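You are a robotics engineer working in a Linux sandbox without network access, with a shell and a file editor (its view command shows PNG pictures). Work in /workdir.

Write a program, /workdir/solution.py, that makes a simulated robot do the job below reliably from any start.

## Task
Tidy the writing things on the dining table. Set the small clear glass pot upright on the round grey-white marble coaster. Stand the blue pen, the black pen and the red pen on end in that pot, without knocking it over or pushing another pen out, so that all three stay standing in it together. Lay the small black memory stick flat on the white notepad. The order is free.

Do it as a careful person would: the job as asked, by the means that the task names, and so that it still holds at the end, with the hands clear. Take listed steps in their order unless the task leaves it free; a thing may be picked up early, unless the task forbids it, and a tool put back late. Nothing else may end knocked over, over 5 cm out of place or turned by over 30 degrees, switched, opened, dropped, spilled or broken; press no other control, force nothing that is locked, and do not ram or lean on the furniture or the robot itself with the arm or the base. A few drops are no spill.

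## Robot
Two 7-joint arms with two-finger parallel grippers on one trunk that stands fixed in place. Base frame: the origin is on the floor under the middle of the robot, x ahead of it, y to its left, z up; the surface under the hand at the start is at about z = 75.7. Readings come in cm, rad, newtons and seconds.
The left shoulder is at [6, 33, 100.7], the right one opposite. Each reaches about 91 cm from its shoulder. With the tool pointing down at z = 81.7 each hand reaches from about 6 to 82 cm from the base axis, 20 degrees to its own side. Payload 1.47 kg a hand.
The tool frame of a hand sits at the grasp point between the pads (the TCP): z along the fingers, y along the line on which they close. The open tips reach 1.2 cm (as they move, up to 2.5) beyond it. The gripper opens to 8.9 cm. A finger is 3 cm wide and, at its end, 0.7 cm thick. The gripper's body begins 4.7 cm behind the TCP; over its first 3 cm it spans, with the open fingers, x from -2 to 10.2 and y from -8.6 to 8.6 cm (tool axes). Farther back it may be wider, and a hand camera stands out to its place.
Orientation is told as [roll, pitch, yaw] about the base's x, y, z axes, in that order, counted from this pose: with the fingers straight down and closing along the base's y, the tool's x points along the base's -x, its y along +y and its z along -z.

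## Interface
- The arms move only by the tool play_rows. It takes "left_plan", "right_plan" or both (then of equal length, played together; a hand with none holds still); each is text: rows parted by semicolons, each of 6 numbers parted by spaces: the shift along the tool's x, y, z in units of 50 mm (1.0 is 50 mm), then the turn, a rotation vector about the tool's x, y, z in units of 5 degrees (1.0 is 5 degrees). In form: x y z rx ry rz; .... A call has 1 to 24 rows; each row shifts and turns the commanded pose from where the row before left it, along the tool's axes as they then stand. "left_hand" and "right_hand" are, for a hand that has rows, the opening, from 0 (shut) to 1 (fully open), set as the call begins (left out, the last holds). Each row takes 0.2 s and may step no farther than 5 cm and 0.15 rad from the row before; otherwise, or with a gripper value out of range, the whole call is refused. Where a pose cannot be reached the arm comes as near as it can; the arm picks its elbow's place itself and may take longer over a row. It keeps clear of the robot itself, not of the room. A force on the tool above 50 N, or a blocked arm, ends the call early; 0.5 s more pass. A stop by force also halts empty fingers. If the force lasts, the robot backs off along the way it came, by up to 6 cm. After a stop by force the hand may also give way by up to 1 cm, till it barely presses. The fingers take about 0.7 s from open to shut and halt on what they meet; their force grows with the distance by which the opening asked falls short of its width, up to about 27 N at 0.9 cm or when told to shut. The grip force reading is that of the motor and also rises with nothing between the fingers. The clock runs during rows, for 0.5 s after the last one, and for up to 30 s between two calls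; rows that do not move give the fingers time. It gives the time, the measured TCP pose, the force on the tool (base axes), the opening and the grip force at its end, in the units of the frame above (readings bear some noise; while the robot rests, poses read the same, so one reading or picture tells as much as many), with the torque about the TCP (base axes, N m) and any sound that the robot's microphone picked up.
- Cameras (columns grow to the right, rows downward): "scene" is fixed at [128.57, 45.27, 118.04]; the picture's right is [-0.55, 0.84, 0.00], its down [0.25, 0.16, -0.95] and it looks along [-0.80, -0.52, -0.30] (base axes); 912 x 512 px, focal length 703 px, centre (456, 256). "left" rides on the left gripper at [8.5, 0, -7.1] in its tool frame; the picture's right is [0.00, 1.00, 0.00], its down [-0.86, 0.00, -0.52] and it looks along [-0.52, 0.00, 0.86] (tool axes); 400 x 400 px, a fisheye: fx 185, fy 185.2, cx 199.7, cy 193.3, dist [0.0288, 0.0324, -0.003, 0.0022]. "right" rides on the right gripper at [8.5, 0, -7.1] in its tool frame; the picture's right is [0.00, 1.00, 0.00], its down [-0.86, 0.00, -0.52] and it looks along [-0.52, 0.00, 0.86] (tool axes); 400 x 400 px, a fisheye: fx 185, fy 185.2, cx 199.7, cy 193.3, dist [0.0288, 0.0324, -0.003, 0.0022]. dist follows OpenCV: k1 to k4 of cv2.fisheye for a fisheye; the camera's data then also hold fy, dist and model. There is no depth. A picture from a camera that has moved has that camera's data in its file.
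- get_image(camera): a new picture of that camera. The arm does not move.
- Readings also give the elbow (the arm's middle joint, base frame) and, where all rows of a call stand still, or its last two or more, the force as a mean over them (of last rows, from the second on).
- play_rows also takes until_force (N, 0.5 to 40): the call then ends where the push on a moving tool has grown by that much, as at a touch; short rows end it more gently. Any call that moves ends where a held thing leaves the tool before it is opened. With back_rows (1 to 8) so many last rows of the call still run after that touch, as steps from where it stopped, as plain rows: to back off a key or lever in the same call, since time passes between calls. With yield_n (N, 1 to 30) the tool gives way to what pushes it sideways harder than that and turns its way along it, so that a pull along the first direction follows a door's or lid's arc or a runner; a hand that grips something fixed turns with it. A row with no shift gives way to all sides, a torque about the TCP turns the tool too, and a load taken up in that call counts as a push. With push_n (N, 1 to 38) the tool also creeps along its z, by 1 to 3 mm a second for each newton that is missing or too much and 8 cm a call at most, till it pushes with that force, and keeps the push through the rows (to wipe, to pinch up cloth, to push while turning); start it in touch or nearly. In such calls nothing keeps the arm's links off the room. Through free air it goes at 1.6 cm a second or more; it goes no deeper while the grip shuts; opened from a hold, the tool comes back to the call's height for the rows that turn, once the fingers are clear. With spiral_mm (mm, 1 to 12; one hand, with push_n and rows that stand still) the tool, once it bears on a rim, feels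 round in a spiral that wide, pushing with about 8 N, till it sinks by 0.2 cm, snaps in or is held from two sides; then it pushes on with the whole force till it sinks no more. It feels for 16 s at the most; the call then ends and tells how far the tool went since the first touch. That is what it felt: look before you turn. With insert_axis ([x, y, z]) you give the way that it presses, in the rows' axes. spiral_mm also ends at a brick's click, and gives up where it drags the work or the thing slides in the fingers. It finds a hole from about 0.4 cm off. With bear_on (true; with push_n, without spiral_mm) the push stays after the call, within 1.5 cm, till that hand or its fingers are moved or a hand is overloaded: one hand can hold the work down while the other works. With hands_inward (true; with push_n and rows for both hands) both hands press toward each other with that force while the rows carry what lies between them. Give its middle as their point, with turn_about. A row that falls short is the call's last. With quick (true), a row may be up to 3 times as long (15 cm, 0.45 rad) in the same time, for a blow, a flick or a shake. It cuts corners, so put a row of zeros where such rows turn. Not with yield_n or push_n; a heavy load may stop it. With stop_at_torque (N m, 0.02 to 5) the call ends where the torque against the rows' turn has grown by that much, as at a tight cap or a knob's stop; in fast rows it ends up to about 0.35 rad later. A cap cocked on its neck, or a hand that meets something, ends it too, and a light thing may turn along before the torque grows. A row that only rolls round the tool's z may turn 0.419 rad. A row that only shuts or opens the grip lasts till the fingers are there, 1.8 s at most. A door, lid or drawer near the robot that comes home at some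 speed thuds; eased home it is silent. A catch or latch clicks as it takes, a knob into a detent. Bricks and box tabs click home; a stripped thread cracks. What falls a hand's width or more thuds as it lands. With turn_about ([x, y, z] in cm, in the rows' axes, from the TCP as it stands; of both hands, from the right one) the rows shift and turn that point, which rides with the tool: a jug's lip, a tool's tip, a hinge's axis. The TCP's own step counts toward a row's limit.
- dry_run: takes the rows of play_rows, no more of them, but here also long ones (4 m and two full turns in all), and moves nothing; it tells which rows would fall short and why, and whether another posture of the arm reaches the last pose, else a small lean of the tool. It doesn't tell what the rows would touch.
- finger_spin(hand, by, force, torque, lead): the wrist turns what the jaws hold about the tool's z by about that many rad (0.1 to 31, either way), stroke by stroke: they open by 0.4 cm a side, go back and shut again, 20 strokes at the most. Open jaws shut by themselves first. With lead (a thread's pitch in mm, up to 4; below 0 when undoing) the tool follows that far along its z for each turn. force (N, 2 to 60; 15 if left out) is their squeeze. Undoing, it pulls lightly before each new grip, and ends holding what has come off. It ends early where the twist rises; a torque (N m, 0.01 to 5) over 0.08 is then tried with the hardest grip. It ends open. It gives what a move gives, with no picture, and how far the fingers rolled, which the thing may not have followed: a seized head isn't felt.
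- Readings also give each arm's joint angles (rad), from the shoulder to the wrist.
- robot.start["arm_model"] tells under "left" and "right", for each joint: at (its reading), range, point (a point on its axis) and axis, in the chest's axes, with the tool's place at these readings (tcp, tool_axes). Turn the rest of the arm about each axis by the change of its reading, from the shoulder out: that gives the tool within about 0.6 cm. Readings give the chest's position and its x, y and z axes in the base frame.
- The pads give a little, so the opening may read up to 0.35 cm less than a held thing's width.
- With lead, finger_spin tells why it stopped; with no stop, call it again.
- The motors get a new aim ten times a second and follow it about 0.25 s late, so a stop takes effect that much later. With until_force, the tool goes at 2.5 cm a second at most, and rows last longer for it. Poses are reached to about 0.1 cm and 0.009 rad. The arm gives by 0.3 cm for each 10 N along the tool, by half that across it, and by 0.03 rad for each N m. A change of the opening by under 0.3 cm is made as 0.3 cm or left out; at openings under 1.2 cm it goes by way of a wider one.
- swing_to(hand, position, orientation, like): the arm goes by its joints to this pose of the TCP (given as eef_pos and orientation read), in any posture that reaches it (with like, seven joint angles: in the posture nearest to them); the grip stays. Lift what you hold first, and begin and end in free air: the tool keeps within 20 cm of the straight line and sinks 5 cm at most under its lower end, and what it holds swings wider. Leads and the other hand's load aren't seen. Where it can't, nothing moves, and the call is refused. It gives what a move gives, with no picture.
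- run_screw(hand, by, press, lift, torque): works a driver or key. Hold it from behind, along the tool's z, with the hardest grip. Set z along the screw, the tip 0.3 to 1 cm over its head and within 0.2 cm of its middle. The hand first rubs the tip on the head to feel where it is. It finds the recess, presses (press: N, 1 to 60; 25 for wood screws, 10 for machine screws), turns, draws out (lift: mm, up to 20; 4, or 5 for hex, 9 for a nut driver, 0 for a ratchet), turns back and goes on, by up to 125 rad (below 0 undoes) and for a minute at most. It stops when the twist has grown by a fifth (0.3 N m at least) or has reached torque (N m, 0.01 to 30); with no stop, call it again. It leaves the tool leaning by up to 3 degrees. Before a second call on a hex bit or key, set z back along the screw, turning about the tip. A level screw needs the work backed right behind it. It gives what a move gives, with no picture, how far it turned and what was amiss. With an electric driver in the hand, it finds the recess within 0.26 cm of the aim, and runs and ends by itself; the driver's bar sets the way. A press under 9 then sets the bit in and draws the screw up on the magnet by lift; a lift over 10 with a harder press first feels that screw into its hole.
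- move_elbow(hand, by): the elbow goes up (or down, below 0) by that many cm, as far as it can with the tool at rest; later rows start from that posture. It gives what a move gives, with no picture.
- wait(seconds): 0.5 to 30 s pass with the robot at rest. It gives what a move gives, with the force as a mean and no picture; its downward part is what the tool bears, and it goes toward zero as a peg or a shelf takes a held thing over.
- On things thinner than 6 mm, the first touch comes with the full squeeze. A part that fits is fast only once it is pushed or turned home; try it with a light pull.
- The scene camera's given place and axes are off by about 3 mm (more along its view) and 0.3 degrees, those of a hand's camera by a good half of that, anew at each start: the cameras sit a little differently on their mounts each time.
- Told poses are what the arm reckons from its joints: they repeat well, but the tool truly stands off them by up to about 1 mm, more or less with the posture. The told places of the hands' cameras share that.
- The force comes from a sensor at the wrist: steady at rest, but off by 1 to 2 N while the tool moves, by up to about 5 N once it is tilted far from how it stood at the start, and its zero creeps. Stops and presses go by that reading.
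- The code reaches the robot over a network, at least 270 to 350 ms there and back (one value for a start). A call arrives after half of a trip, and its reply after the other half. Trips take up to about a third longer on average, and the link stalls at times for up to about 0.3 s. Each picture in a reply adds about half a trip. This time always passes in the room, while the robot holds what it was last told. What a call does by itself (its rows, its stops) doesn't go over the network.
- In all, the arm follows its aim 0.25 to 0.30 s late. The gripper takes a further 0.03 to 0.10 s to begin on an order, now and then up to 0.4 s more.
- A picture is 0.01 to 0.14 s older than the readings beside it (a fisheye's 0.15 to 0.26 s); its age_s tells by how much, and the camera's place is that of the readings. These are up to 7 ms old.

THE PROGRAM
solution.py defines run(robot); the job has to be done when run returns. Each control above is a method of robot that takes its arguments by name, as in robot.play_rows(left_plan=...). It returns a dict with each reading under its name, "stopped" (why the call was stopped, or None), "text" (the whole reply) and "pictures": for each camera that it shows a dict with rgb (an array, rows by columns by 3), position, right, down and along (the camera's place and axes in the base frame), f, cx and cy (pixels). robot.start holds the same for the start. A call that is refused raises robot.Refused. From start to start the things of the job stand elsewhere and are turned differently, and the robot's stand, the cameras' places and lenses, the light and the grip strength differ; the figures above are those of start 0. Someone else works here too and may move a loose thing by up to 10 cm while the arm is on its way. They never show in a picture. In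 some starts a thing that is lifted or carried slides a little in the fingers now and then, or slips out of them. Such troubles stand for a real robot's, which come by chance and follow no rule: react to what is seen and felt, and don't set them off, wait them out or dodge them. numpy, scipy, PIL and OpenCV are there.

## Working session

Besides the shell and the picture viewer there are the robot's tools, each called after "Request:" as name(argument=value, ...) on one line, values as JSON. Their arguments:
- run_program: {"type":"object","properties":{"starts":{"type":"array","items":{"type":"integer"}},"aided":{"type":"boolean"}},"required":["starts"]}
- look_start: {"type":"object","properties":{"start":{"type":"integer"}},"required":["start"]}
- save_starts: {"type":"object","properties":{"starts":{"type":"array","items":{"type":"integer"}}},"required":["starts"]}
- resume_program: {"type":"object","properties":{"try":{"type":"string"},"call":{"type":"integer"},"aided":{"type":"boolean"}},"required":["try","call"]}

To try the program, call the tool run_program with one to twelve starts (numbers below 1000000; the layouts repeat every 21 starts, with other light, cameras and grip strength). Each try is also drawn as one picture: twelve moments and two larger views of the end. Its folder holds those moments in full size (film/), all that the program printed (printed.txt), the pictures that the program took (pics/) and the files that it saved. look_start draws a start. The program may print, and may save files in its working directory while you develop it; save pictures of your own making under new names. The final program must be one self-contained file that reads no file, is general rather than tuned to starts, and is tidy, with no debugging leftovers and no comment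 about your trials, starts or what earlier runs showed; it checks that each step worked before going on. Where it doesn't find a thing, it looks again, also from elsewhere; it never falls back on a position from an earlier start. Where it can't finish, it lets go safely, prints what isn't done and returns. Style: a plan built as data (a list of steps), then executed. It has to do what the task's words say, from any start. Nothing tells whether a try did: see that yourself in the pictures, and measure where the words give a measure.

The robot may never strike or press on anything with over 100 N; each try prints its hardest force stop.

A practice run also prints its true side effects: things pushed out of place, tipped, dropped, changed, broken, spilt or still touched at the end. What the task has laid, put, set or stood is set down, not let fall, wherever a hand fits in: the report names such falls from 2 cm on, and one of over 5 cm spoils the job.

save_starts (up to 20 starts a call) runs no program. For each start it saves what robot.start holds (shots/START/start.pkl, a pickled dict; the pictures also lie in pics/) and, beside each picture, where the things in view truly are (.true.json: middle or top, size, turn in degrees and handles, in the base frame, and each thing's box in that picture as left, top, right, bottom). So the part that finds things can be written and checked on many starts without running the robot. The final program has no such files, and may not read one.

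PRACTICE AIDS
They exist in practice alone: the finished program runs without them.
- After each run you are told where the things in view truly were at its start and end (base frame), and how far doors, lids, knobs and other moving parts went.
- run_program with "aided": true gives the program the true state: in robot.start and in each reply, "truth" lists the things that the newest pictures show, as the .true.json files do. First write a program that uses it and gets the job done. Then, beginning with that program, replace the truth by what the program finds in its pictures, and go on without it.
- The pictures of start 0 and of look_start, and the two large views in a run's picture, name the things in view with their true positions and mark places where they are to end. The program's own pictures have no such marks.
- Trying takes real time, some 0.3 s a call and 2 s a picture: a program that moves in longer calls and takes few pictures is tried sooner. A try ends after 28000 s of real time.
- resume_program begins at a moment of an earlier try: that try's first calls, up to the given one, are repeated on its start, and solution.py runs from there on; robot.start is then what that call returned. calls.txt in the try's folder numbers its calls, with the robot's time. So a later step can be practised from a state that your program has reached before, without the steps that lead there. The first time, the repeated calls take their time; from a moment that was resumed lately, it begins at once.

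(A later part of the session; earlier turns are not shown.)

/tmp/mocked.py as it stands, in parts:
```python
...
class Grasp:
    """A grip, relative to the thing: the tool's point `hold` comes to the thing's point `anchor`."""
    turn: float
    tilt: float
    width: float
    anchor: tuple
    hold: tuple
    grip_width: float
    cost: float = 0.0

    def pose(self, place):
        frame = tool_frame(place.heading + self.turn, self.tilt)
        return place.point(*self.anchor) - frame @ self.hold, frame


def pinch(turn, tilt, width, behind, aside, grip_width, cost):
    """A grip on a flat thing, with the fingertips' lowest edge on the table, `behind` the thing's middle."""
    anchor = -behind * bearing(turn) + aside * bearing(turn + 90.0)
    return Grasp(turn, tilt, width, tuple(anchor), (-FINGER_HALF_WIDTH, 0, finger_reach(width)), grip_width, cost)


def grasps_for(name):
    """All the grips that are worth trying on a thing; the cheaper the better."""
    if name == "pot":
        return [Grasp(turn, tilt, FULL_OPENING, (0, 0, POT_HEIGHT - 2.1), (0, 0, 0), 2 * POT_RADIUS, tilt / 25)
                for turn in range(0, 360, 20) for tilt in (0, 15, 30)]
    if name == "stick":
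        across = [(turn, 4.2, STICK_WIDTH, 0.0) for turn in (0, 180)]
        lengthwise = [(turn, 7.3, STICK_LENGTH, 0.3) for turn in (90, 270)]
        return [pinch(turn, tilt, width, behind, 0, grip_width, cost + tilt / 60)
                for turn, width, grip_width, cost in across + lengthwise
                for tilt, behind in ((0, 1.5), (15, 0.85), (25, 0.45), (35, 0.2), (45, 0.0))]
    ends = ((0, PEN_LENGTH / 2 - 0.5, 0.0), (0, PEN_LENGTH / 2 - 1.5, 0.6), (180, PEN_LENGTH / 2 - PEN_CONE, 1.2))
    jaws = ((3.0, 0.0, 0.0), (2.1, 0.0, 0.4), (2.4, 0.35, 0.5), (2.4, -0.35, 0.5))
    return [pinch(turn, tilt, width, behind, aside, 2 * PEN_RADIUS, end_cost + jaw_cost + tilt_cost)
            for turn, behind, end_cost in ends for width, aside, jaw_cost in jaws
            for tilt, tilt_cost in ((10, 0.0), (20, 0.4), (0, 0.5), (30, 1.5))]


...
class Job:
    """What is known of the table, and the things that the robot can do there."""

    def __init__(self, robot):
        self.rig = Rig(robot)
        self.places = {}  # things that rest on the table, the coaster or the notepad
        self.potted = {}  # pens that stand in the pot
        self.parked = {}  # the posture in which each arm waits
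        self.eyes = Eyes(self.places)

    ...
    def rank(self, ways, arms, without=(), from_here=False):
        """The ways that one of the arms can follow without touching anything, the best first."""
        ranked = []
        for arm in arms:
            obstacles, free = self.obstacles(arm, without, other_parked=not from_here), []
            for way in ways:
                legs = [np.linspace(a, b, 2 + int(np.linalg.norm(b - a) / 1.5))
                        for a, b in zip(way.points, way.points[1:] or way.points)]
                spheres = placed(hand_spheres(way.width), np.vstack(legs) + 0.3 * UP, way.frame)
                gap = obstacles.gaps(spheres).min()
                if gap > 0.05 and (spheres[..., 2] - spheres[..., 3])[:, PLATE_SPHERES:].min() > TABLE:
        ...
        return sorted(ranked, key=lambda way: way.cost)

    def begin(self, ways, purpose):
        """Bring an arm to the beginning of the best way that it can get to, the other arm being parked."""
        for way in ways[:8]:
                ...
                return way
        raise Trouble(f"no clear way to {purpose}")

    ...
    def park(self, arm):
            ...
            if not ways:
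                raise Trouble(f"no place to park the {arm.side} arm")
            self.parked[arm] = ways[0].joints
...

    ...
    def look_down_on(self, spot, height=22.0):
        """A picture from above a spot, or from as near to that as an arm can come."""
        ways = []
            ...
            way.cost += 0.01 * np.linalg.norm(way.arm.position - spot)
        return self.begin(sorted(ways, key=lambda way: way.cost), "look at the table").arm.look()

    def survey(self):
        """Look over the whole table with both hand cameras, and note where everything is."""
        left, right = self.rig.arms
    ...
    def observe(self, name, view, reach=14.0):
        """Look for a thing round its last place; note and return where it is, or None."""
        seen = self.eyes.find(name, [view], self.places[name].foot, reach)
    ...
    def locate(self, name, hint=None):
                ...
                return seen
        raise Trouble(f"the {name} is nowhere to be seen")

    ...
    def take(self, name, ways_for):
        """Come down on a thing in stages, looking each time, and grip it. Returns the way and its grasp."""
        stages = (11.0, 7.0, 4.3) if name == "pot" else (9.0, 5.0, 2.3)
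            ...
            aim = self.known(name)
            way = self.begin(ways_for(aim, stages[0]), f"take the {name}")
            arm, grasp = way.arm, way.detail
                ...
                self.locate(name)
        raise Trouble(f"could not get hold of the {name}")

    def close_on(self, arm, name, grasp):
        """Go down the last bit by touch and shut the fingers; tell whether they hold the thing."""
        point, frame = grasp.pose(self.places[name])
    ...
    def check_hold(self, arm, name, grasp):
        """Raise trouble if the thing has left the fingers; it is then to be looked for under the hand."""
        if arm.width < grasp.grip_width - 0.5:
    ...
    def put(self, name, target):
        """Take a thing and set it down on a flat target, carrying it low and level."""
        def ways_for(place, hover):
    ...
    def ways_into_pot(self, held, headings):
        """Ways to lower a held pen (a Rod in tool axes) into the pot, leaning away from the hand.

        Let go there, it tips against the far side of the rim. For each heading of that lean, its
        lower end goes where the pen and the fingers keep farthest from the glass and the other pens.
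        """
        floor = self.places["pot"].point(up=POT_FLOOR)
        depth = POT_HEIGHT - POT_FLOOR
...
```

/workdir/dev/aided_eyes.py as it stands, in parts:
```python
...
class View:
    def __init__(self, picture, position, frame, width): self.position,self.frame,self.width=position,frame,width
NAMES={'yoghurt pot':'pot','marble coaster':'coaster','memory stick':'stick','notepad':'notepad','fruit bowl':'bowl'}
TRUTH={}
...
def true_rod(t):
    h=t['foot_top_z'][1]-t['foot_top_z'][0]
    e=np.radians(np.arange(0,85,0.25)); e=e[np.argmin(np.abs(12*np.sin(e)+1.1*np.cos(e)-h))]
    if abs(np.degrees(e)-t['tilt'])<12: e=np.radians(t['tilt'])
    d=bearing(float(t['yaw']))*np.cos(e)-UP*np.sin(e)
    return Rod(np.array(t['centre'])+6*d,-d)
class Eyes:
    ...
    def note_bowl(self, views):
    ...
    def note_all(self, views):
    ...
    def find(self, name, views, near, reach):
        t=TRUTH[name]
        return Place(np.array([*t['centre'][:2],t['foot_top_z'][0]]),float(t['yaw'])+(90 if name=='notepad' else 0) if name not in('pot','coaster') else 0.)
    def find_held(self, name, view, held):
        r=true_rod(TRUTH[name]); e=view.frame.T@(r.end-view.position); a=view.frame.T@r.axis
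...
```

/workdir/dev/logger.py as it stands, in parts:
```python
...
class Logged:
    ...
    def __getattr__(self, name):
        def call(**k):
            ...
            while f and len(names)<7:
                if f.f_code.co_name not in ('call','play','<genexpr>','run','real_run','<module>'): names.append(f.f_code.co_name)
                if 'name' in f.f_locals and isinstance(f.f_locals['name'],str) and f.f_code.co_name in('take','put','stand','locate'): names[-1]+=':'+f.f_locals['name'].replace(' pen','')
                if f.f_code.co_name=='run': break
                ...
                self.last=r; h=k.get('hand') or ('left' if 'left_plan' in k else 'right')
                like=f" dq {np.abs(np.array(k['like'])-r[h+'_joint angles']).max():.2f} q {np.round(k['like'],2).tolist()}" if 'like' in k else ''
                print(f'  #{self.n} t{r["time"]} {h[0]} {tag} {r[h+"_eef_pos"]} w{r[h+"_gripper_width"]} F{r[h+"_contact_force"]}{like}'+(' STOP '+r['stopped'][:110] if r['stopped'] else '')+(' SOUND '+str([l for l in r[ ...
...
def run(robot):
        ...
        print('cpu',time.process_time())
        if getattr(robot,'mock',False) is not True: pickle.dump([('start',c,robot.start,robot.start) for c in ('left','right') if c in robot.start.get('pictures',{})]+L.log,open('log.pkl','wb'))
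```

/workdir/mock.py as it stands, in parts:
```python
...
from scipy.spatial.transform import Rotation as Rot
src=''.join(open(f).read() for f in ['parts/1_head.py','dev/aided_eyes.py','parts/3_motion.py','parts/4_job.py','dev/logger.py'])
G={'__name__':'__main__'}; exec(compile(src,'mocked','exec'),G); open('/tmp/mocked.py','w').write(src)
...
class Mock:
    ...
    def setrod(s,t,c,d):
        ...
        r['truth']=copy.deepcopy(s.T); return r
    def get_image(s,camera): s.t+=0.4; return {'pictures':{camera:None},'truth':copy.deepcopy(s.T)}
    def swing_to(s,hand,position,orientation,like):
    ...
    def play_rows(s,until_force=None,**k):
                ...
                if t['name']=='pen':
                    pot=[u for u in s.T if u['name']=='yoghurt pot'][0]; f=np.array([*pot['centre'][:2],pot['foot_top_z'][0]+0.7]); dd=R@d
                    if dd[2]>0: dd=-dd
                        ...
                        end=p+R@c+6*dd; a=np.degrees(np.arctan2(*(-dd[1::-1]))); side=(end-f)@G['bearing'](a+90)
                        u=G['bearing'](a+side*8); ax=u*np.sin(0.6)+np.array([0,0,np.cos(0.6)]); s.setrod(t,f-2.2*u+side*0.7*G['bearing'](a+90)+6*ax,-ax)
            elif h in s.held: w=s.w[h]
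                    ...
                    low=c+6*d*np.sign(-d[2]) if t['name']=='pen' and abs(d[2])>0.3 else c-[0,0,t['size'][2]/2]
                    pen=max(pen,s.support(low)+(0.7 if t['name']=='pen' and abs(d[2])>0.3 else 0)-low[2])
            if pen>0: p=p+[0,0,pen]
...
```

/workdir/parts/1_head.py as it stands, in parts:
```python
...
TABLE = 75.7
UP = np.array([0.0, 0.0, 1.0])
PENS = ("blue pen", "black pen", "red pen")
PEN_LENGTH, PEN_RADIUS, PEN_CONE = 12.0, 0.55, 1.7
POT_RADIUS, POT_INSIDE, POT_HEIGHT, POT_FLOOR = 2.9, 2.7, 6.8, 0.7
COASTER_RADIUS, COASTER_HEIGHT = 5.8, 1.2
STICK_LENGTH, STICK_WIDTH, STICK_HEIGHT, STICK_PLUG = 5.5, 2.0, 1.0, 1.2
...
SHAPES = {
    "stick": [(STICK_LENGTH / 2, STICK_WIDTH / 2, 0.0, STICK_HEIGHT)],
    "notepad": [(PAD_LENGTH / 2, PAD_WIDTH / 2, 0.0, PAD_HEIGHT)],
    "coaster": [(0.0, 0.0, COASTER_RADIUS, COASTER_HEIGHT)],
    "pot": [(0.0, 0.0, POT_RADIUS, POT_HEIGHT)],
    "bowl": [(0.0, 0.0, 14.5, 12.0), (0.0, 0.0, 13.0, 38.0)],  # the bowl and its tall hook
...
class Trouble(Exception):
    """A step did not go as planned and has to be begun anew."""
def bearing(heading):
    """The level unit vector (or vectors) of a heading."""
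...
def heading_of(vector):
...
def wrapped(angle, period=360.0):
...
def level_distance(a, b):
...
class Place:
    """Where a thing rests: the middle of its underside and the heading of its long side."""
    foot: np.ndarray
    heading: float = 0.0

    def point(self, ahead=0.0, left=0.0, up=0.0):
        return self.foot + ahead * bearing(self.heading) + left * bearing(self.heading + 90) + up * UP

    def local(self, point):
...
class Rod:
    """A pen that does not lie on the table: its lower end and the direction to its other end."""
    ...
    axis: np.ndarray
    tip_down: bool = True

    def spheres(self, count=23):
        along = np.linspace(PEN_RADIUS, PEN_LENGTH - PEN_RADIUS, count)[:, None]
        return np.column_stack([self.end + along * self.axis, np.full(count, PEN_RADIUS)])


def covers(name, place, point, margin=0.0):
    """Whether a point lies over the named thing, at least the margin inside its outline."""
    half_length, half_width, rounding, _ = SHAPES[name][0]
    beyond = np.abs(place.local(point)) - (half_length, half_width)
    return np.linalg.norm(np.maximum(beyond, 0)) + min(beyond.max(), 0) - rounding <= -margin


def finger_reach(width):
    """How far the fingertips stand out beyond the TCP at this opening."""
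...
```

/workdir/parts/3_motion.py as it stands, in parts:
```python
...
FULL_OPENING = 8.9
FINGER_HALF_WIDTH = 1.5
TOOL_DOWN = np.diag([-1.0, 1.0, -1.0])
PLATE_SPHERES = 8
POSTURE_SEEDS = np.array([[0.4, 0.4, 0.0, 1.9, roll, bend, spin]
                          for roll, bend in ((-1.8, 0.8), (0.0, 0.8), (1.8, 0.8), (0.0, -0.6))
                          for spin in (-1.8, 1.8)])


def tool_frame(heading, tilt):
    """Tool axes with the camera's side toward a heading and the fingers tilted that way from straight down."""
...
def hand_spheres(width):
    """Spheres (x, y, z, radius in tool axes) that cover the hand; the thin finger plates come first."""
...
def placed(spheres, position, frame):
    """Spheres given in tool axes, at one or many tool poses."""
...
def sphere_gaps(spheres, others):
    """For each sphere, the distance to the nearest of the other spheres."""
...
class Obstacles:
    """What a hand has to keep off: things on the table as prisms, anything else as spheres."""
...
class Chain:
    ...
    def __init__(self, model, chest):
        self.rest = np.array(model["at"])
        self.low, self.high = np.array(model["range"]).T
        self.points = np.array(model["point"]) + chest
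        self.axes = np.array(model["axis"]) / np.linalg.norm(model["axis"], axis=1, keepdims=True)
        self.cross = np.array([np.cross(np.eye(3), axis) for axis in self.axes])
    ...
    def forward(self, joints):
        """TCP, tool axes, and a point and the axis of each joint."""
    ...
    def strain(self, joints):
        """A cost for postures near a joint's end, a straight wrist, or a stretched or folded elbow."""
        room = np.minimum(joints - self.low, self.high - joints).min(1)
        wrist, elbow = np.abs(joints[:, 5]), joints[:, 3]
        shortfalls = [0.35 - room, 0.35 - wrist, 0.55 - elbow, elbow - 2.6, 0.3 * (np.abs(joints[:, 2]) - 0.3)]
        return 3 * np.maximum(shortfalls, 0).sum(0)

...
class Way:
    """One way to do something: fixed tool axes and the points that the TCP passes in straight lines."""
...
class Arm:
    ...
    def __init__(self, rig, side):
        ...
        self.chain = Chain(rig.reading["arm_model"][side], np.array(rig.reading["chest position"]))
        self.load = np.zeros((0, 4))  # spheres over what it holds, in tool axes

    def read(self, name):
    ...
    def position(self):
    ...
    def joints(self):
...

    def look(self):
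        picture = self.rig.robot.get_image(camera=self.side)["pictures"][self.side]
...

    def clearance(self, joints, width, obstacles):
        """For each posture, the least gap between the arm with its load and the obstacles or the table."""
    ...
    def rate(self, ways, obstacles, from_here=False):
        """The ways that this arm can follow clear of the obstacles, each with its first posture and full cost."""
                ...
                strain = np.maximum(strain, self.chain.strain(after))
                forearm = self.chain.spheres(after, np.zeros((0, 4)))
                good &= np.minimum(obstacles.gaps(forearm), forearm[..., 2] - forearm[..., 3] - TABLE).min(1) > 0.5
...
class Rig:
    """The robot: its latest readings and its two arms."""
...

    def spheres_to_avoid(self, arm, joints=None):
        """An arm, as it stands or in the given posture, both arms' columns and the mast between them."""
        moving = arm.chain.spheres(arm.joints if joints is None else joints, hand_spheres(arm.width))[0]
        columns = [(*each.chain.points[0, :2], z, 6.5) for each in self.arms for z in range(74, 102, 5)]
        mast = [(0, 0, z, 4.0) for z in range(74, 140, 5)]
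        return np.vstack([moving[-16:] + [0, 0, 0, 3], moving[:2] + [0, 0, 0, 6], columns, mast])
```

```bash
cd /workdir && cat runs/007_start2/pics/076_left.json | head -c 900; echo; python - <<'E'
import cv2,numpy as np
fs=['037_left','046_left','067_left','074_left','076_left','083_left','114_right','117_right','123_right','136_right','138_right','144_right']
ims=[cv2.imread(f'runs/007_start2/pics/{f}.png') for f in fs]
for f,i in zip(fs,ims): cv2.putText(i,f,(5,390),0,0.6,(0,255,0),2)
cv2.imwrite('v/l.jpg',np.vstack([np.hstack(ims[i:i+4]) for i in (0,4,8)]),[1,93])
E
```

```text
{"position": [46.91, 7.8, 90.31], "right": [0.0018, 1.0, -0.0017], "down": [-0.1797, 0.002, 0.9838], "along": [0.9838, -0.0013, 0.1797], "f": 185.0, "cx": 199.7, "cy": 193.3, "fy": 185.2, "dist": [0.0288, 0.0324, -0.003, 0.0022], "model": "fisheye", "age_s": 0.203}
```

View /workdir/v/l.jpg

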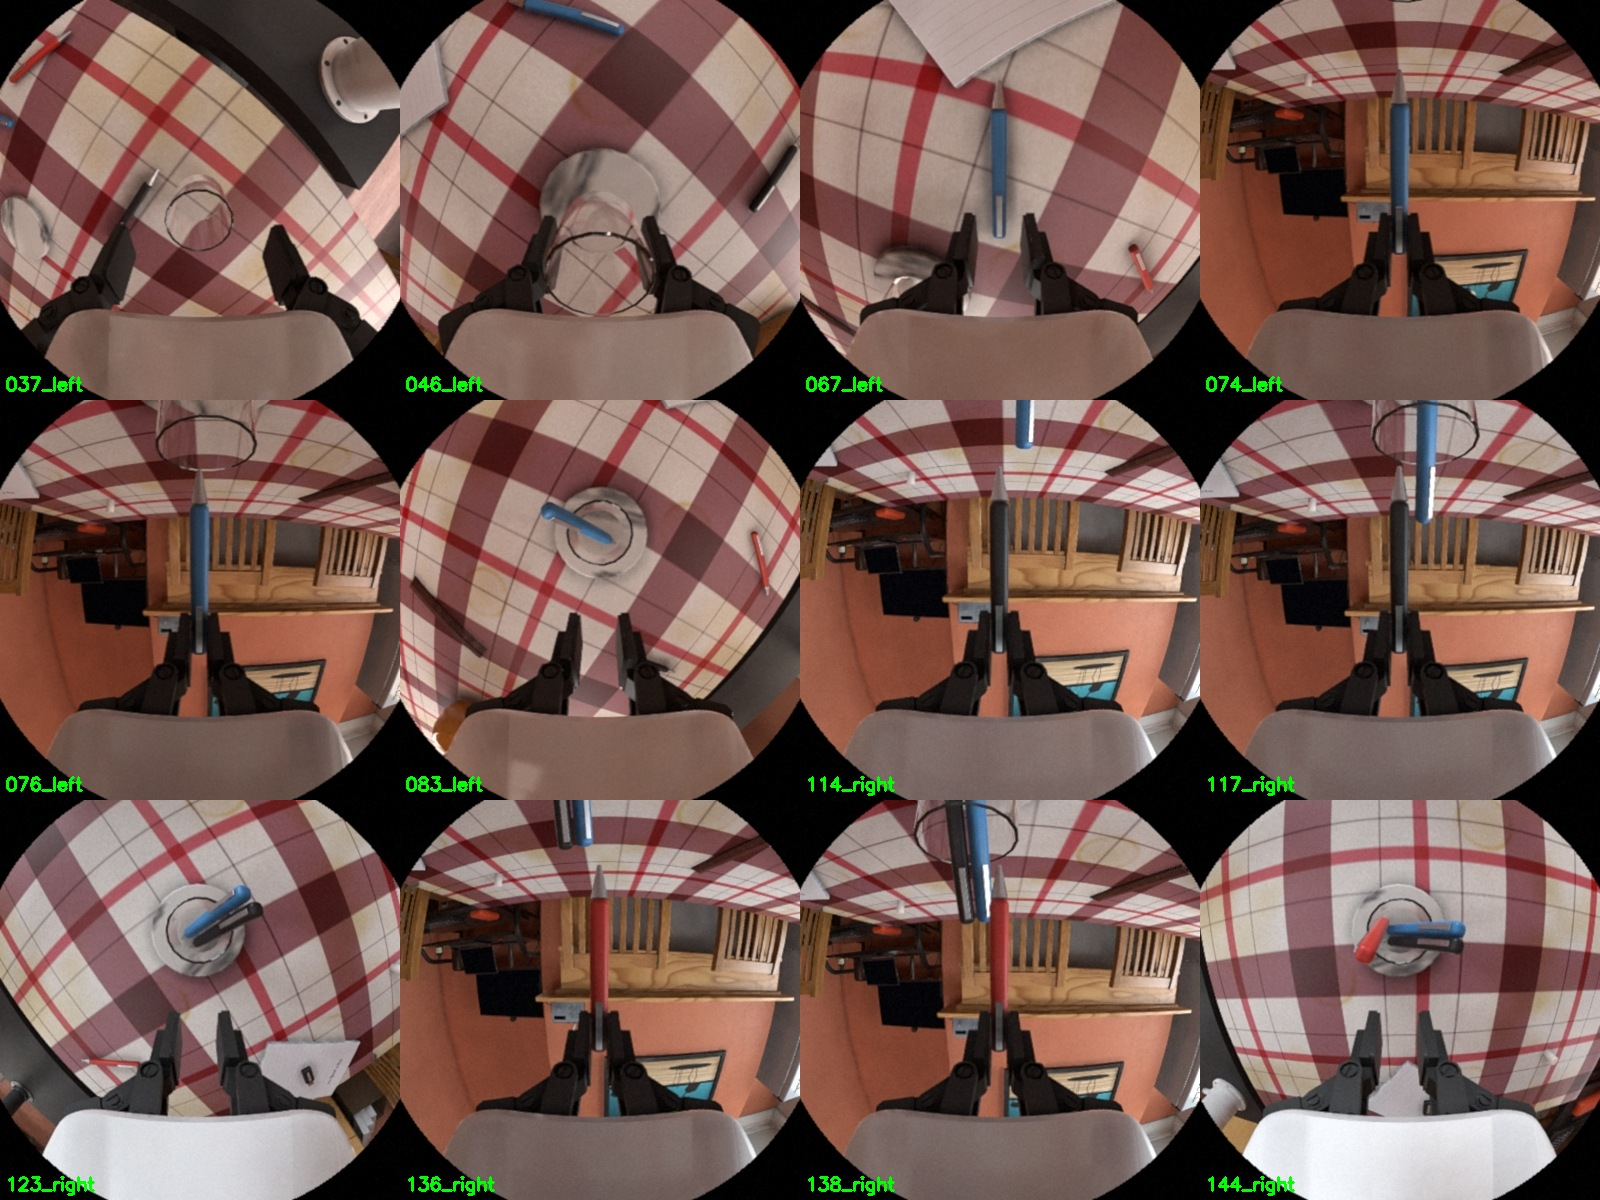

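```bash
cd /workdir && python - <<'E'
s=open('parts/1_head.py').read()
s=s.replace("POT_RADIUS, POT_INSIDE, POT_HEIGHT, POT_FLOOR = 2.9, 2.7, 6.8, 0.7","POT_RADIUS, POT_INSIDE, POT_HEIGHT, POT_FLOOR = 2.9, 2.4, 6.8, 0.5")
s=s.replace('''    """Where a thing rests: the middle of its underside and the heading of its long side."""
    foot: np.ndarray
    heading: float = 0.0

    def point(self, ahead=0.0, left=0.0, up=0.0):
        return self.foot + ahead * bearing(self.heading) + left * bearing(self.heading + 90) + up * UP
''','''    """Where a thing rests: the middle of its underside, and the heading and slope of its long side."""
    foot: np.ndarray
    heading: float = 0.0
    slope: float = 0.0

    def point(self, ahead=0.0, left=0.0, up=0.0):
        level = ahead * bearing(self.heading) + left * bearing(self.heading + 90)
        return self.foot + level + (up + ahead * self.slope) * UP
''')
s=s.replace('''    tip_down: bool = True

''','''    tip_down: bool = True

    def moved(self, shift, turn=np.eye(3)):
        return replace(self, end=turn @ self.end + shift, axis=turn @ self.axis)

''')
s=s.replace('''def covers(name, place, point, margin=0.0):
    """Whether a point lies over the named thing, at least the margin inside its outline."""
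    half_length, half_width, rounding, _ = SHAPES[name][0]
    beyond = np.abs(place.local(point)) - (half_length, half_width)
    return np.linalg.norm(np.maximum(beyond, 0)) + min(beyond.max(), 0) - rounding <= -margin
''','''def outside(name, place, points):
    """How far points lie outside a thing's outline, seen from above; below 0 inside it."""
    half_length, half_width, rounding, _ = SHAPES[name][0]
    beyond = np.abs(np.stack(place.local(points), -1)) - (half_length, half_width)
    return np.linalg.norm(np.maximum(beyond, 0), axis=-1) + np.minimum(beyond.max(-1), 0) - rounding
''')
open('parts/1_head.py','w').write(s)

s=open('parts/3_motion.py').read()
s=s.replace('''POSTURE_SEEDS = np.array([[0.4, 0.4, 0.0, 1.9, roll, bend, spin]
                          for roll, bend in ((-1.8, 0.8), (0.0, 0.8), (1.8, 0.8), (0.0, -0.6))
                          for spin in (-1.8, 1.8)])
''','''POSTURE_SEEDS = np.array([[0.4, 0.4, 0.0, 1.9, roll, 0.8, spin] for roll in (-1.8, 0, 1.8) for spin in (-1.8, 1.8)])
''')
s=s.replace('''        self.low, self.high = np.array(model["range"]).T
''','''        self.low, self.high = np.array(model["range"]).T
        self.low[5] = 0.0  # the wrist is bent one way only, so that no move has to pass through a straight wrist
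''')
s=s.replace('''        """A cost for postures near a joint's end, a straight wrist, or a stretched or folded elbow."""
        room = np.minimum(joints - self.low, self.high - joints).min(1)
        wrist, elbow = np.abs(joints[:, 5]), joints[:, 3]
        shortfalls = [0.35 - room, 0.35 - wrist, 0.55 - elbow, elbow - 2.6, 0.3 * (np.abs(joints[:, 2]) - 0.3)]
''','''        """A cost for postures near a joint's end, or with the elbow stretched, folded or swung out."""
        room, elbow = np.minimum(joints - self.low, self.high - joints).min(1), joints[:, 3]
        shortfalls = [0.45 - room, 0.55 - elbow, elbow - 2.6, 0.3 * (np.abs(joints[:, 2]) - 0.3)]
''')
a=s.index('    def look(self):'); b=s.index('    def clearance(self')
s=s[:a]+'''    def spheres(self, joints=None):
        return self.chain.spheres(self.joints if joints is None else joints, hand_spheres(self.width))[0]

    def view(self, picture):
        fingers = self.spheres()[:FINGER_SPHERES]
        return View(picture, np.vstack([fingers, self.rig.other(self).spheres()]))

    def look(self):
        return self.view(self.rig.robot.get_image(camera=self.side)["pictures"][self.side])

    def follow(self, points, frames, opening=None, **options):
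        """Step the tool through a series of poses; tell whether it got to the last one."""
        if opening is not None:
            options[f"{self.side}_hand"] = min(opening / FULL_OPENING, 1.0)
        points, frames = np.vstack([self.position, points]), np.concatenate([self.frame[None], frames])
        shifts = np.einsum("ni,nij->nj", np.diff(points, axis=0), frames[:-1])
        turns = Rotation.from_matrix(frames[:-1].transpose(0, 2, 1) @ frames[1:]).as_rotvec(degrees=True)
        rows = [" ".join(f"{value:.4f}" for value in row) for row in np.hstack([shifts, turns]) / 5]
        for first in range(0, len(rows), 24):
            options[f"{self.side}_plan"] = "; ".join(rows[first:first + 24])
            if self.rig.call("play_rows", **options)["stopped"]:
                return False
        return np.linalg.norm(self.position - points[-1]) < 0.6

    def slide(self, *points, frame=None, step=2.5, **options):
        """Move the TCP in straight lines through the points, turning the tool evenly to a frame."""
        corners, start = [self.position, *points], self.frame
        turn = np.zeros(3) if frame is None else Rotation.from_matrix(start.T @ frame).as_rotvec()
        least = max(np.linalg.norm(turn) / 0.1, 1)
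        path = np.vstack([np.linspace(a, b, 1 + math.ceil(max(np.linalg.norm(b - a) / step, least)))[1:]
                          for a, b in zip(corners, points)])
        turns = Rotation.from_rotvec(np.linspace(0, turn, len(path) + 1)[1:]).as_matrix()
        return self.follow(path, start @ turns, **options)

    def feel(self, point, frame=None, force=2.5, step=0.5, **options):
        """Move slowly toward a point and stop at a touch; tell whether it got there untouched."""
        return self.slide(point, frame=frame, step=step, until_force=force, **options)

    def rise(self, height):
        if height > 0.3:
            self.slide(self.position + height * UP)

    def grip(self, opening):
        self.follow(self.position[None], self.frame[None], opening)

    def swing(self, joints):
        """Move the tool along the arc that it describes when the joints turn evenly to a posture."""
        postures = np.linspace(self.joints, joints, 61)
        points, frames, _, _ = self.chain.forward(postures)
        turns = Rotation.from_matrix(frames[:-1].transpose(0, 2, 1) @ frames[1:]).magnitude()
        efforts = [np.linalg.norm(np.diff(points, axis=0), axis=1) / 4.0, turns / 0.125,
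                   np.abs(np.diff(postures, axis=0)).max(1) / 0.2]
        rows = np.concatenate([[0], np.cumsum(np.max(efforts, 0))])
        shares = np.interp(np.linspace(0, rows[-1], 2 + int(rows[-1]))[1:], rows, np.linspace(0, 1, 61))
        points, frames, _, _ = self.chain.forward(postures[0] + shares[:, None] * (joints - postures[0]))
        if not self.follow(points, frames):
            if self.rig.reading["stopped"] or np.linalg.norm(self.position - points[-1]) > 2.5:
                raise Trouble(f"the {self.side} arm was stopped on its way")

'''+s[b:]
s=s.replace("PLATE_SPHERES = 8\n","PLATE_SPHERES, FINGER_SPHERES = 8, 24  # how many of the hand's spheres cover its fingertips and its fingers\n")
s=s.replace('''        self.load = np.zeros((0, 4))  # spheres over what it holds, in tool axes
''','''        self.load = NO_SPHERES  # spheres over what it holds, in tool axes
''').replace("self.chain.spheres(after, np.zeros((0, 4)))","self.chain.spheres(after, NO_SPHERES)").replace("TOOL_DOWN = ","NO_SPHERES = np.zeros((0, 4))\nTOOL_DOWN = ")
a=s.index('    def spheres_to_avoid')
s=s[:a]+'''    def spheres_to_avoid(self, arm, joints=None):
        """An arm, as it stands or in the given posture, both arms' columns and the mast between them."""
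        columns = [(*each.chain.points[0, :2], z, 6.5) for each in self.arms for z in range(74, 102, 5)]
        mast = [(0, 0, z, 4.0) for z in range(74, 140, 5)]
        return np.vstack([arm.spheres(joints)[FINGER_SPHERES - 8:] + [0, 0, 0, 3], columns, mast])
'''
open('parts/3_motion.py','w').write(s)
E
cat > parts/4_job.py <<'E'

# ---------------------------------------------------------------- the job

CAMERA_IN_TOOL = np.array([8.5, 0.0, -7.1])
CAMERA_AXIS = np.array([-0.52, 0.0, 0.854])
SURVEY_SPOTS = ((40, 26), (62, 14))  # y to each arm's own side
SEARCH_SPOTS = ((42, 8), (70, 0), (48, 24), (48, -26), (70, -26), (28, -8), (66, 26), (28, 24), (30, -32))
CARRY_HEIGHT = 3.0
RELEASE_WIDTH = 2.4
TRIES = 5


@dataclass
class Grasp:
    """A grip, relative to the thing: the tool's point `hold` comes to the thing's point `anchor`."""
    turn: float
    tilt: float
    width: float
    anchor: tuple
    hold: tuple
    grip_width: float
    cost: float = 0.0

    def pose(self, place):
        frame = tool_frame(place.heading + self.turn, self.tilt)
        return place.point(*self.anchor) - frame @ self.hold, frame


@dataclass
class Hold:
    """What an arm has in its fingers, and the pose of the tool in which it took it."""
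    name: str
    arm: Arm
    grasp: Grasp
    origin: Place
    position: np.ndarray
    frame: np.ndarray


def pinch(turn, tilt, width, behind, aside, grip_width, cost):
    """A grip on a flat thing, with the fingertips' lowest edge on the table, `behind` the thing's middle."""
    anchor = -behind * bearing(turn) + aside * bearing(turn + 90.0)
    return Grasp(turn, tilt, width, tuple(anchor), (-FINGER_HALF_WIDTH, 0, finger_reach(width)), grip_width, cost)


def grasps_for(name):
    """All the grips that are worth trying on a thing; the cheaper the better."""
    if name == "pot":
        return [Grasp(turn, tilt, FULL_OPENING, (0, 0, POT_HEIGHT - 2.1), (0, 0, 0), 2 * POT_RADIUS, tilt / 25)
                for turn in range(0, 360, 20) for tilt in (0, 15, 30, 50)]
    if name == "stick":
        across = [(turn, 4.2, STICK_WIDTH, 0.0) for turn in (0, 180)]
        lengthwise = [(turn, 7.3, STICK_LENGTH, 0.3) for turn in (90, 270)]
        return [pinch(turn, tilt, width, behind, 0, grip_width, cost + tilt / 60)
                for turn, width, grip_width, cost in across + lengthwise
                for tilt, behind in ((0, 1.5), (15, 0.85), (25, 0.45), (35, 0.2), (45, 0.0))]
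    ends = ((0, PEN_LENGTH / 2 - 0.5, 0.0), (0, PEN_LENGTH / 2 - 1.5, 0.6), (180, PEN_LENGTH / 2 - PEN_CONE, 1.2))
    jaws = ((3.0, 0.0, 0.0), (2.1, 0.0, 0.4), (2.4, 0.35, 0.5), (2.4, -0.35, 0.5))
    return [pinch(turn, tilt, width, behind, aside, 2 * PEN_RADIUS, end_cost + jaw_cost + tilt_cost)
            for turn, behind, end_cost in ends for width, aside, jaw_cost in jaws
            for tilt, tilt_cost in ((10, 0.0), (20, 0.4), (0, 0.5), (30, 1.5))]


def viewpoints(eye, target, cost=0.0):
    """Ways to hold a hand's camera at a point so that it has the target well in view."""
    sight, ways = (target - eye) / np.linalg.norm(target - eye), []
    for heading in range(0, 360, 30):
        for tilt in (-45, -30, 0, 12, 28, 55, 75):
            frame = tool_frame(heading, tilt)
            off_axis = math.degrees(math.acos(min(sight @ frame @ CAMERA_AXIS, 1)))
            if off_axis < 36 and sight @ frame[:, 0] > -0.62:
                ways.append(Way(frame, [eye - frame @ CAMERA_IN_TOOL], cost + max(off_axis - 20, 0) / 30))
    return ways


def has_moved(name, before, after, distance):
    turned = abs(wrapped(after.heading - before.heading)) if name in PENS + ("stick",) else 0.0
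    return level_distance(before.foot, after.foot) > distance or turned > 10 * distance


def at_height(point, height):
    return np.array([point[0], point[1], height])


class Job:
    """What is known of the table, and the things that the robot can do there."""

    def __init__(self, robot):
        self.rig = Rig(robot)
        self.places = {}  # things that rest on the table, the coaster or the notepad
        self.potted = {}  # pens that stand in the pot, measured from its foot
        self.lost = {}  # where things were last known to be
        self.parked = {}  # the posture in which each arm waits
        self.hold = None
        self.eyes = Eyes(self.places)

    # ---- choosing and making moves

    def potted_spheres(self):
        pot = self.places.get("pot")
        return np.vstack([NO_SPHERES] + [rod.moved(pot.foot).spheres() for rod in self.potted.values() if pot])

    def obstacles(self, arm, without=(), other_parked=False):
        other = self.rig.other(arm)
        spheres = self.rig.spheres_to_avoid(other, self.parked.get(other) if other_parked else None)
        places = {name: place for name, place in self.places.items() if name not in without}
        return Obstacles(places, spheres if "pot" in without else np.vstack([spheres, self.potted_spheres()]))

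    def rank(self, ways, arms, without=(), from_here=False):
        """The ways that one of the arms can follow without touching anything, the best first."""
        ranked = []
        for arm in arms:
            obstacles, free = self.obstacles(arm, without, other_parked=not from_here), []
            for way in ways:
                legs = [np.linspace(a, b, 2 + int(np.linalg.norm(b - a) / 1.5))
                        for a, b in zip(way.points, way.points[1:] or way.points)]
                spheres = placed(hand_spheres(way.width), np.vstack(legs) + 0.3 * UP, way.frame)
                gap = obstacles.gaps(spheres).min()
                if gap > 0.05 and (spheres[..., 2] - spheres[..., 3])[:, PLATE_SPHERES:].min() > TABLE:
                    free.append(replace(way, cost=way.cost + 2 * max(0.8 - gap, 0)))
            ranked += arm.rate(free, obstacles, from_here)
        return sorted(ranked, key=lambda way: way.cost)

    def travel(self, arm, joints):
        route = arm.route(joints, self.obstacles(arm))
        for posture in route or ():
            arm.swing(posture)
        return route is not None

    def begin(self, ways, purpose, make_room=True):
        """Bring an arm to the beginning of the best way that it can get to, the other arm being parked."""
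        for way in ways[:10]:
            if make_room:
                self.park(self.rig.other(way.arm))
            if self.travel(way.arm, way.joints):
                return way
        raise Trouble(f"no clear way to {purpose}")

    def park(self, arm):
        """Bring an arm to its own side of the table, from where its camera watches the other hand."""
        if arm in self.parked and np.linalg.norm(arm.chain.forward(self.parked[arm])[0][0] - arm.position) < 2:
            return
        middle = self.places["coaster"].foot if "coaster" in self.places else np.array([55.0, 0.0, TABLE])
        ways = [way for x in (52, 44, 36) for y in (44, 36)
                for way in viewpoints(np.array([x, y * arm.outward, TABLE + 27]), middle + 10 * UP, (52 - x) / 16)]
        ways = [way for way in self.rank(ways, [arm]) if way.points[0][1] * arm.outward > 31]
        self.parked[arm] = self.begin(ways, f"park the {arm.side} arm", make_room=False).joints

    # ---- looking

    def look_down_on(self, spot, height=23.0):
        """A picture from above a spot, or from as near to that as an arm can come."""
        spot = at_height(spot, TABLE)
        ways = [way for back, up in ((0, 0), (5, 0), (10, 4), (18, 8))
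                for way in viewpoints(spot + (-back, 0, height + up), spot, back / 4)]
        ways = self.rank(ways, self.rig.arms)
        ways.sort(key=lambda way: way.cost + 0.01 * np.linalg.norm(way.arm.position - spot))
        return self.begin(ways, "look at the table").arm.look()

    def both_views(self, arm):
        return [arm.look(), self.rig.other(arm).look()]

    def survey(self):
        """Look over the whole table with both hand cameras, and note where everything is."""
        views = [arm.view(self.rig.reading["pictures"][arm.side]) for arm in self.rig.arms]
        self.eyes.note_bowl(views)
        for arm in self.rig.arms:
            for x, y in SURVEY_SPOTS:
                spot = np.array([x, y * arm.outward, TABLE])
                ways = self.rank(viewpoints(spot + 32 * UP, spot), [arm])
                if any(self.travel(arm, way.joints) for way in ways):
                    views.append(arm.look())
            self.park(arm)
        self.eyes.note_all(views)

    def observe(self, name, views, reach=14.0):
        """Look for a thing round its last place; note and return where it is, or None."""
        seen = self.eyes.find(name, views, self.places[name].foot, reach)
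        if seen:
            self.places[name] = seen
        return seen

    def forget(self, name):
        self.lost[name] = self.places.pop(name).foot

    def known(self, name):
        """Where a thing is. If that isn't known, it is looked for: first where it was, then all over the table."""
        if name not in self.places:
            for spot in ([self.lost[name]] if name in self.lost else []) + list(SEARCH_SPOTS):
                seen = self.eyes.find(name, [self.look_down_on(spot, 26.0)], spot, 28.0)
                if seen:
                    self.places[name] = seen
                    break
            else:
                raise Trouble(f"the {name} is nowhere to be seen")
        return self.places[name]

    def inspect(self, name, target):
        """Look at a target and at what should be on it or in it."""
        if target == "pot":
            name, target = "pot", "coaster"
        view = self.look_down_on(self.known(target).foot)
        for each in (target, name):
            seen = self.eyes.find(each, [view], self.places[target].foot, 16.0)
            if seen:
                self.places[each] = seen
            elif each in self.places and level_distance(self.places[each].foot, view.position) < 16:
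                self.forget(each)
                self.known(each)
                view = self.look_down_on(self.places[each].foot)
        if name == "pot" and "pot" in self.places:
            self.count_pens([view])

    def count_pens(self, views):
        """Note how the pens stand in the pot."""
        pot = self.places["pot"]
        for name in PENS:
            rod = None if name in self.places else self.eyes.find_potted(name, views)
            if rod:
                self.potted[name] = rod.moved(-pot.foot)
            elif self.potted.pop(name, None):
                self.lost[name] = pot.foot

    def is_at(self, name, target):
        if target == "pot":
            return name in self.potted
        if name not in self.places or target not in self.places:
            return False
        return outside(target, self.places[target], self.places[name].foot) < -3.3

    # ---- taking and letting go

    def take(self, name, ways_for):
        """Come down on a thing in stages, looking each time, and grip it."""
        stages = (11.0, 7.0, 4.5) if name == "pot" else (9.0, 5.0, 2.3)
        for _ in range(TRIES):
            aim = self.known(name)
            way = self.begin(ways_for(aim, stages[0]), f"take the {name}")
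            arm, grasp = way.arm, way.detail
            for next_height in stages[1:] + (None,):
                seen = self.observe(name, [arm.look()])
                if not seen or has_moved(name, aim, seen, 1.5 if next_height == stages[1] else 0.7):
                    break
                aim = seen
                point, frame = grasp.pose(aim)
                if next_height is None:
                    if self.close_on(arm, name, grasp):
                        self.hold = Hold(name, arm, grasp, aim, arm.position, arm.frame)
                        self.forget(name)
                        return self.hold
                elif not arm.feel(point + next_height * UP, frame, force=6.0, opening=grasp.width):
                    break
            arm.rise(grasp.pose(aim)[0][2] + stages[0] - arm.position[2])
            if not seen:
                self.forget(name)
        raise Trouble(f"could not get hold of the {name}")

    def close_on(self, arm, name, grasp):
        """Go down the last bit by touch and shut the fingers; tell whether they hold the thing."""
        point, frame = grasp.pose(self.places[name])
        if level_distance(point, arm.position) > 0.25:
            arm.slide(at_height(point, arm.position[2]), frame=frame)
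        arm.feel(point if name == "pot" else point - 0.6 * UP, frame)
        if arm.position[2] - point[2] > 0.45:
            return False
        growth = (finger_reach(grasp.grip_width) - finger_reach(grasp.width)) * -frame[2, 2]
        if name != "pot" and growth > 0.15:
            arm.slide(arm.position + (growth + 0.05) * UP)
        arm.grip(0.0)
        if abs(arm.width - grasp.grip_width) < 0.45:
            return True
        arm.grip(grasp.width)
        return False

    def check_hold(self):
        """Raise trouble if the thing has left the fingers; it is then to be looked for under the hand."""
        hold = self.hold
        if hold.arm.width < min(hold.grasp.grip_width - 0.5, 4.0):
            self.lost[hold.name] = hold.arm.position
            hold.arm.load, self.hold = NO_SPHERES, None
            raise Trouble(f"the {hold.name} slipped out of the fingers")

    def let_go(self, opening):
        arm = self.hold.arm
        arm.grip(opening)
        self.lost[self.hold.name] = arm.position
        arm.load, self.hold = NO_SPHERES, None

    def put_back(self):
        """Set what is held down where it was taken."""
        hold = self.hold
        arm = hold.arm
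        if hold.name in PENS:
            arm.rise(TABLE + 24 - arm.position[2])
            way = Way(hold.frame, [hold.position + 15 * UP, hold.position], width=hold.grasp.width)
            self.begin(arm.rate([way], self.obstacles(arm)), f"put the {hold.name} back")
        else:
            high = max(arm.position[2], hold.position[2] + CARRY_HEIGHT)
            arm.slide(at_height(arm.position, high), at_height(hold.position, high))
        arm.feel(hold.position - 0.6 * UP)
        self.let_go(hold.grasp.width)

    def recover(self):
        """After trouble: free the fingers and lift both hands off the table."""
        if self.hold:
            try:
                self.check_hold()
                self.put_back()
            except Trouble as trouble:
                print(trouble)
        if self.hold:
            self.hold.arm.feel(at_height(self.hold.arm.position, TABLE))
            self.let_go(self.hold.grasp.width)
        for arm in self.rig.arms:
            arm.rise(TABLE + 14 - arm.position[2])

    # ---- the stick and the pot

    def spots_for(self, name, target):
        """Points where a thing may be put, each with its cost: on the target, or else on the table nearer to it."""
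        place, height = self.places[target], SHAPES[target][0][3]
        steps = [(0, 0)] + ([(a, b) for a in (-5, 5) for b in (-2.5, 2.5)] if target == "notepad" else [])
        spots = [(place.point(a, b, height), math.hypot(a, b) / 5) for a, b in steps]
        if name in self.places:
            grid = np.array([(x, y, TABLE) for x in range(40, 65, 4) for y in range(-12, 13, 4)])
            room = np.min([outside(each, self.places[each], grid) for each in self.places], 0)
            spots.append((grid[room.argmax()], 20.0))
        return spots

    def put(self, name, target):
        """Take a thing and set it down on a flat target, carrying it low and level."""
        def ways_for(place, hover):
            ways, pens = [], self.potted_spheres()
            for grasp in grasps_for(name):
                point, frame = grasp.pose(place)
                hand = placed(hand_spheres(grasp.width), point + np.arange(0, hover, 1.5)[:, None] * UP, frame)
                if len(pens) and sphere_gaps(hand, pens).min() < 0.2:
                    continue
                for spot, cost in self.spots_for(name, target):
                    end, high = point + spot - place.foot, TABLE + CARRY_HEIGHT + point[2] - place.foot[2]
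                    points = [point + hover * UP, point, at_height(point, high), at_height(end, high), end,
                              end + hover * UP]
                    ways.append(Way(frame, points, grasp.cost + cost, grasp.width, grasp))
            ways = self.rank(ways, self.rig.arms, without=(name,))
            goals[:] = ways
            return ways

        goals = []
        self.known(target)
        hold = self.take(name, ways_for)
        arm, offset = hold.arm, hold.position - hold.origin.foot
        way = next(way for way in goals if way.arm is arm and way.detail is hold.grasp)
        spot = way.points[4] - way.points[1] + hold.origin.foot
        self.carry(spot, target if spot[2] > TABLE + 0.4 else None, offset)
        self.let_go(hold.grasp.width)
        self.places[name] = Place(at_height(arm.position - offset, spot[2]), hold.origin.heading)
        arm.rise(9.0)

    def carry(self, spot, target, offset):
        """Carry what is held to a spot in short legs, watching it and the target, and lower it until it rests.

        The offset leads from the thing's foot to the TCP. A pot that slides down in the fingers could
        shove the coaster, so one leg ends where the pot has only just come over the coaster's edge.
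        """
        arm, name = self.hold.arm, self.hold.name
        arm.slide(at_height(arm.position, TABLE + CARRY_HEIGHT + offset[2]), step=1.0)
        for _ in range(4 * TRIES):
            self.check_hold()
            distance = level_distance(arm.position - offset, spot)
            if name == "pot":
                sag = self.eyes.find_sag(arm.look(), arm.position - offset)
                if sag > 0.4:
                    offset = offset + sag * UP
                    arm.rise(sag)
            if target and distance < 8:
                before = self.places[target].foot
                if not self.observe(target, self.both_views(arm), 12.0):
                    self.forget(target)
                    raise Trouble(f"the {target} is no longer where it was")
                spot = spot + self.places[target].foot - before
                distance = level_distance(arm.position - offset, spot)
            if distance < 1.0:
                touched = not arm.feel(spot + offset - 0.7 * UP)
                self.check_hold()
                if not touched:
                    raise Trouble(f"the {name} did not come to rest")
                return
            leg = distance if name != "pot" or distance < 7.5 else min(distance - 6.7, 14.0)
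            over = at_height(spot + offset, arm.position[2])
            if not self.rank([Way(arm.frame, [arm.position, over, spot + offset], width=arm.width)], [arm],
                             from_here=True):
                raise Trouble(f"no clear way to set the {name} down")
            arm.slide(arm.position + (over - arm.position) * leg / distance, step=2.0)
        raise Trouble(f"the {name} did not get there")

    # ---- the pens

    def ways_into_pot(self, held, headings):
        """Ways to lower a held pen (a Rod in tool axes) into the pot, leaning away from the hand.

        Let go there, it tips against the far side of the rim. For each heading of that lean, its lower
        end goes where pen and fingers keep farthest from the glass and the other pens: down to the
        floor if there is room, or else to a little above it.
        """
        floor, depth = self.places["pot"].point(up=POT_FLOOR), POT_HEIGHT - POT_FLOOR
        rim = np.column_stack([floor + depth * UP + 2.65 * bearing(np.arange(0, 360, 6.0)), np.full(60, 0.25)])
        others = np.vstack([rim, self.potted_spheres()])
        tilt_in_hand = math.degrees(math.atan2(-held.axis[2], -held.axis[0]))
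        grid = np.arange(-2.0, 2.1, 0.25)
        steps = np.array([(a, b) for a in grid for b in grid if math.hypot(a, b) < 2.1 and a < 0.6])
        shortfalls = np.arange(5) * 0.5
        ways = []
        for heading in headings:
            for lean in (10.0, 18.0):
                frame = tool_frame(heading + 180, lean + tilt_in_hand - 90)
                axis = frame @ held.axis
                tcps = floor + steps @ [bearing(heading), bearing(heading + 90.0)] - frame @ held.end
                pen = placed(held.spheres(), tcps, frame)
                wall = np.where(pen[..., 2] < floor[2] + depth, POT_INSIDE - level_distance(pen, floor) - PEN_RADIUS, 9)
                gaps = np.minimum(wall, sphere_gaps(pen, others))
                fingers = placed(hand_spheres(RELEASE_WIDTH)[:FINGER_SPHERES], tcps[:, None] + np.outer((0, 2, 4), axis), frame)
                gaps = np.minimum(gaps, sphere_gaps(fingers, others).min((1, 2))[:, None])
                room = np.minimum.accumulate(gaps[:, ::-1], axis=1)[:, :-6:-1]
                worth = np.minimum(room, 0.8) - 0.12 * shortfalls - 0.05 * steps[:, :1]
                best, short = np.unravel_index(worth.argmax(), worth.shape)
                if room[best, short] > -0.1:
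                    spread = sum(abs(wrapped(heading - heading_of(rod.axis))) for rod in self.potted.values())
                    cost = -6 * worth[best, short] + (spread / 200 if self.potted else abs(wrapped(heading)) / 60)
                    points = [tcps[best] + along * axis for along in (13.0, depth + 1.5, shortfalls[short])]
                    ways.append(Way(frame, points, cost, RELEASE_WIDTH, (heading, lean, room[best, short], shortfalls[short])))
        return ways

    def stand(self, name, target):
        """Pinch a pen near one end, turn it upright, lower it into the pot and let it lean there."""
        def ways_for(place, hover):
            poses = [(grasp, *grasp.pose(place)) for grasp in grasps_for(name)]
            ways = [Way(frame, [point + hover * UP, point], grasp.cost, grasp.width, grasp)
                    for grasp, point, frame in poses]
            return self.rank(ways, self.rig.arms, without=(name,)) or self.rank(ways, self.rig.arms, without=PENS)

        self.known(target)
        hold = self.take(name, ways_for)
        arm, sense = hold.arm, 1 if hold.grasp.turn == 0 else -1
        near, far = ((hold.origin.point(sense * half, up=PEN_RADIUS) - arm.position) @ arm.frame * [1, 0, 1]
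                     for half in (-PEN_LENGTH / 2, PEN_LENGTH / 2))
        held = Rod(far, (near - far) / np.linalg.norm(near - far), sense > 0)
        arm.rise(9.0)
        for _ in range(3):
            self.check_hold()
            held = self.eyes.find_held(name, self.both_views(arm), held, arm.position, arm.frame)
            arm.load = held.spheres(9)
            ways = self.rank(self.ways_into_pot(held, range(-180, 180, 15)), [arm], without=(target,))
            inserted, held = self.insert(self.begin(ways, f"bring the {name} to the pot"), held)
            if inserted:
                self.let_go(RELEASE_WIDTH)
                back = arm.position - 3 * arm.frame[:, 2] + 1.5 * UP
                arm.slide(back, back + 8 * UP, step=1.5)
                return
        raise Trouble(f"the {name} would not go into the pot")

    def insert(self, way, held):
        """Lower the held pen in two stages, aiming anew before each. Tells whether it is in, and how it is held."""
        arm, name, start = way.arm, self.hold.name, self.places["pot"]
        for stage in (1, 2):
            self.check_hold()
            views = self.both_views(arm)
            held = self.eyes.find_held(name, views, held, arm.position, arm.frame)
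            pot = self.observe("pot", views, 12.0)
            if has_moved("pot", start, pot, 1.5) if pot else stage == 2:
                self.forget("pot")
                raise Trouble("the pot is no longer where it was")
            ways = [each for each in self.ways_into_pot(held, [way.detail[0]]) if each.detail[1] == way.detail[1]]
            if not ways or np.linalg.norm(ways[0].frame - arm.frame) > 0.35 or not self.rank(ways, [arm], ("pot",), True):
                break
            aim = ways[0]
            print(name, arm.side, aim.detail)
            axis = aim.frame @ held.axis
            in_line = aim.points[2] + axis * max((arm.position - aim.points[2]) @ axis, (aim.points[1] - aim.points[2]) @ axis)
            if np.linalg.norm(in_line - arm.position) > 0.3:
                arm.slide(in_line, frame=aim.frame, step=1.0)
            if stage == 1:
                if not arm.feel(aim.points[1], aim.frame, force=2.0):
                    break
                continue
            if arm.feel(aim.points[2] + 1.5 * axis, aim.frame, force=1.5, step=0.4):
                arm.feel(aim.points[2] - 0.5 * axis, force=1.5, step=0.2)
            self.check_hold()
            if (arm.position + arm.frame @ held.end)[2] < self.places["pot"].foot[2] + POT_FLOOR + 2.8:
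                return True, held
        self.check_hold()
        axis = arm.frame @ held.axis
        arm.slide(arm.position + axis * max((way.points[0] - arm.position) @ axis, 0.0), step=1.0)
        return False, held


@dataclass
class Step:
    """One line of the plan: an action that brings a thing onto or into a target, once another step is done."""
    action: object
    thing: str
    target: str
    after: "Step" = None


def make_plan(job):
    """The stick and the pot go first; then the pens, those nearest to the pot while it is still empty."""
    def distance_to_coaster(pen):
        if pen not in job.places or "coaster" not in job.places:
            return math.inf
        return level_distance(job.places[pen].foot, job.places["coaster"].foot)

    pot = Step(job.put, "pot", "coaster")
    pens = [Step(job.stand, pen, "pot", after=pot) for pen in sorted(PENS, key=distance_to_coaster)]
    return [Step(job.put, "stick", "notepad"), pot, *pens]


def attempt(job, action, *arguments):
    """Do something; after trouble, say so and get the hands free. Tells whether it went without trouble."""
    try:
        action(*arguments)
        return True
    except Trouble as trouble:
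        print(trouble)
    try:
        job.recover()
    except Trouble as trouble:
        print(trouble)
    return False


def carry_out(job, plan):
    """Work through the plan, looking at each result, until a last look shows all of it done."""
    def is_done(step):
        return job.is_at(step.thing, step.target)

    for _ in range(3):
        for step in plan:
            for _ in range(3):
                if is_done(step) or step.after and not is_done(step.after):
                    break
                attempt(job, step.action, step.thing, step.target)
                attempt(job, job.inspect, step.thing, step.target)
        attempt(job, job.inspect, plan[0].thing, plan[0].target)
        if all(map(is_done, plan)):
            break
    return [step for step in plan if not is_done(step)]


def run(robot):
    job = Job(robot)
    attempt(job, job.survey)
    undone = carry_out(job, make_plan(job))
    for arm in job.rig.arms:
        attempt(job, job.park, arm)
    for step in undone:
        print(f"Not done: the {step.thing} is not {'in' if step.target == 'pot' else 'on'} the {step.target}.")
    if not undone:
        print("All done.")
E
python - <<'E'
s=open('/workdir/dev/aided_eyes.py').read()
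s=s.replace("def __init__(self, picture, position, frame, width): self.position,self.frame,self.width=position,frame,width","def __init__(self, picture, robot_spheres): self.position=np.array(picture['position']); picture['robot']=robot_spheres")
a=s.index("    def find_held")
s=s[:a]+'''    def find_sag(self, view, foot):
        sag=foot[2]-TRUTH['pot']['foot_top_z'][0]
        if sag>0.2: print('   sag',round(sag,2))
        return sag
    def find_held(self, name, views, held, position, frame):
        t=TRUTH[name]; r=true_rod(t); e=frame.T@(r.end-position); a=frame.T@r.axis
        if a@held.axis<-0.3: e,a=e+12*a,-a
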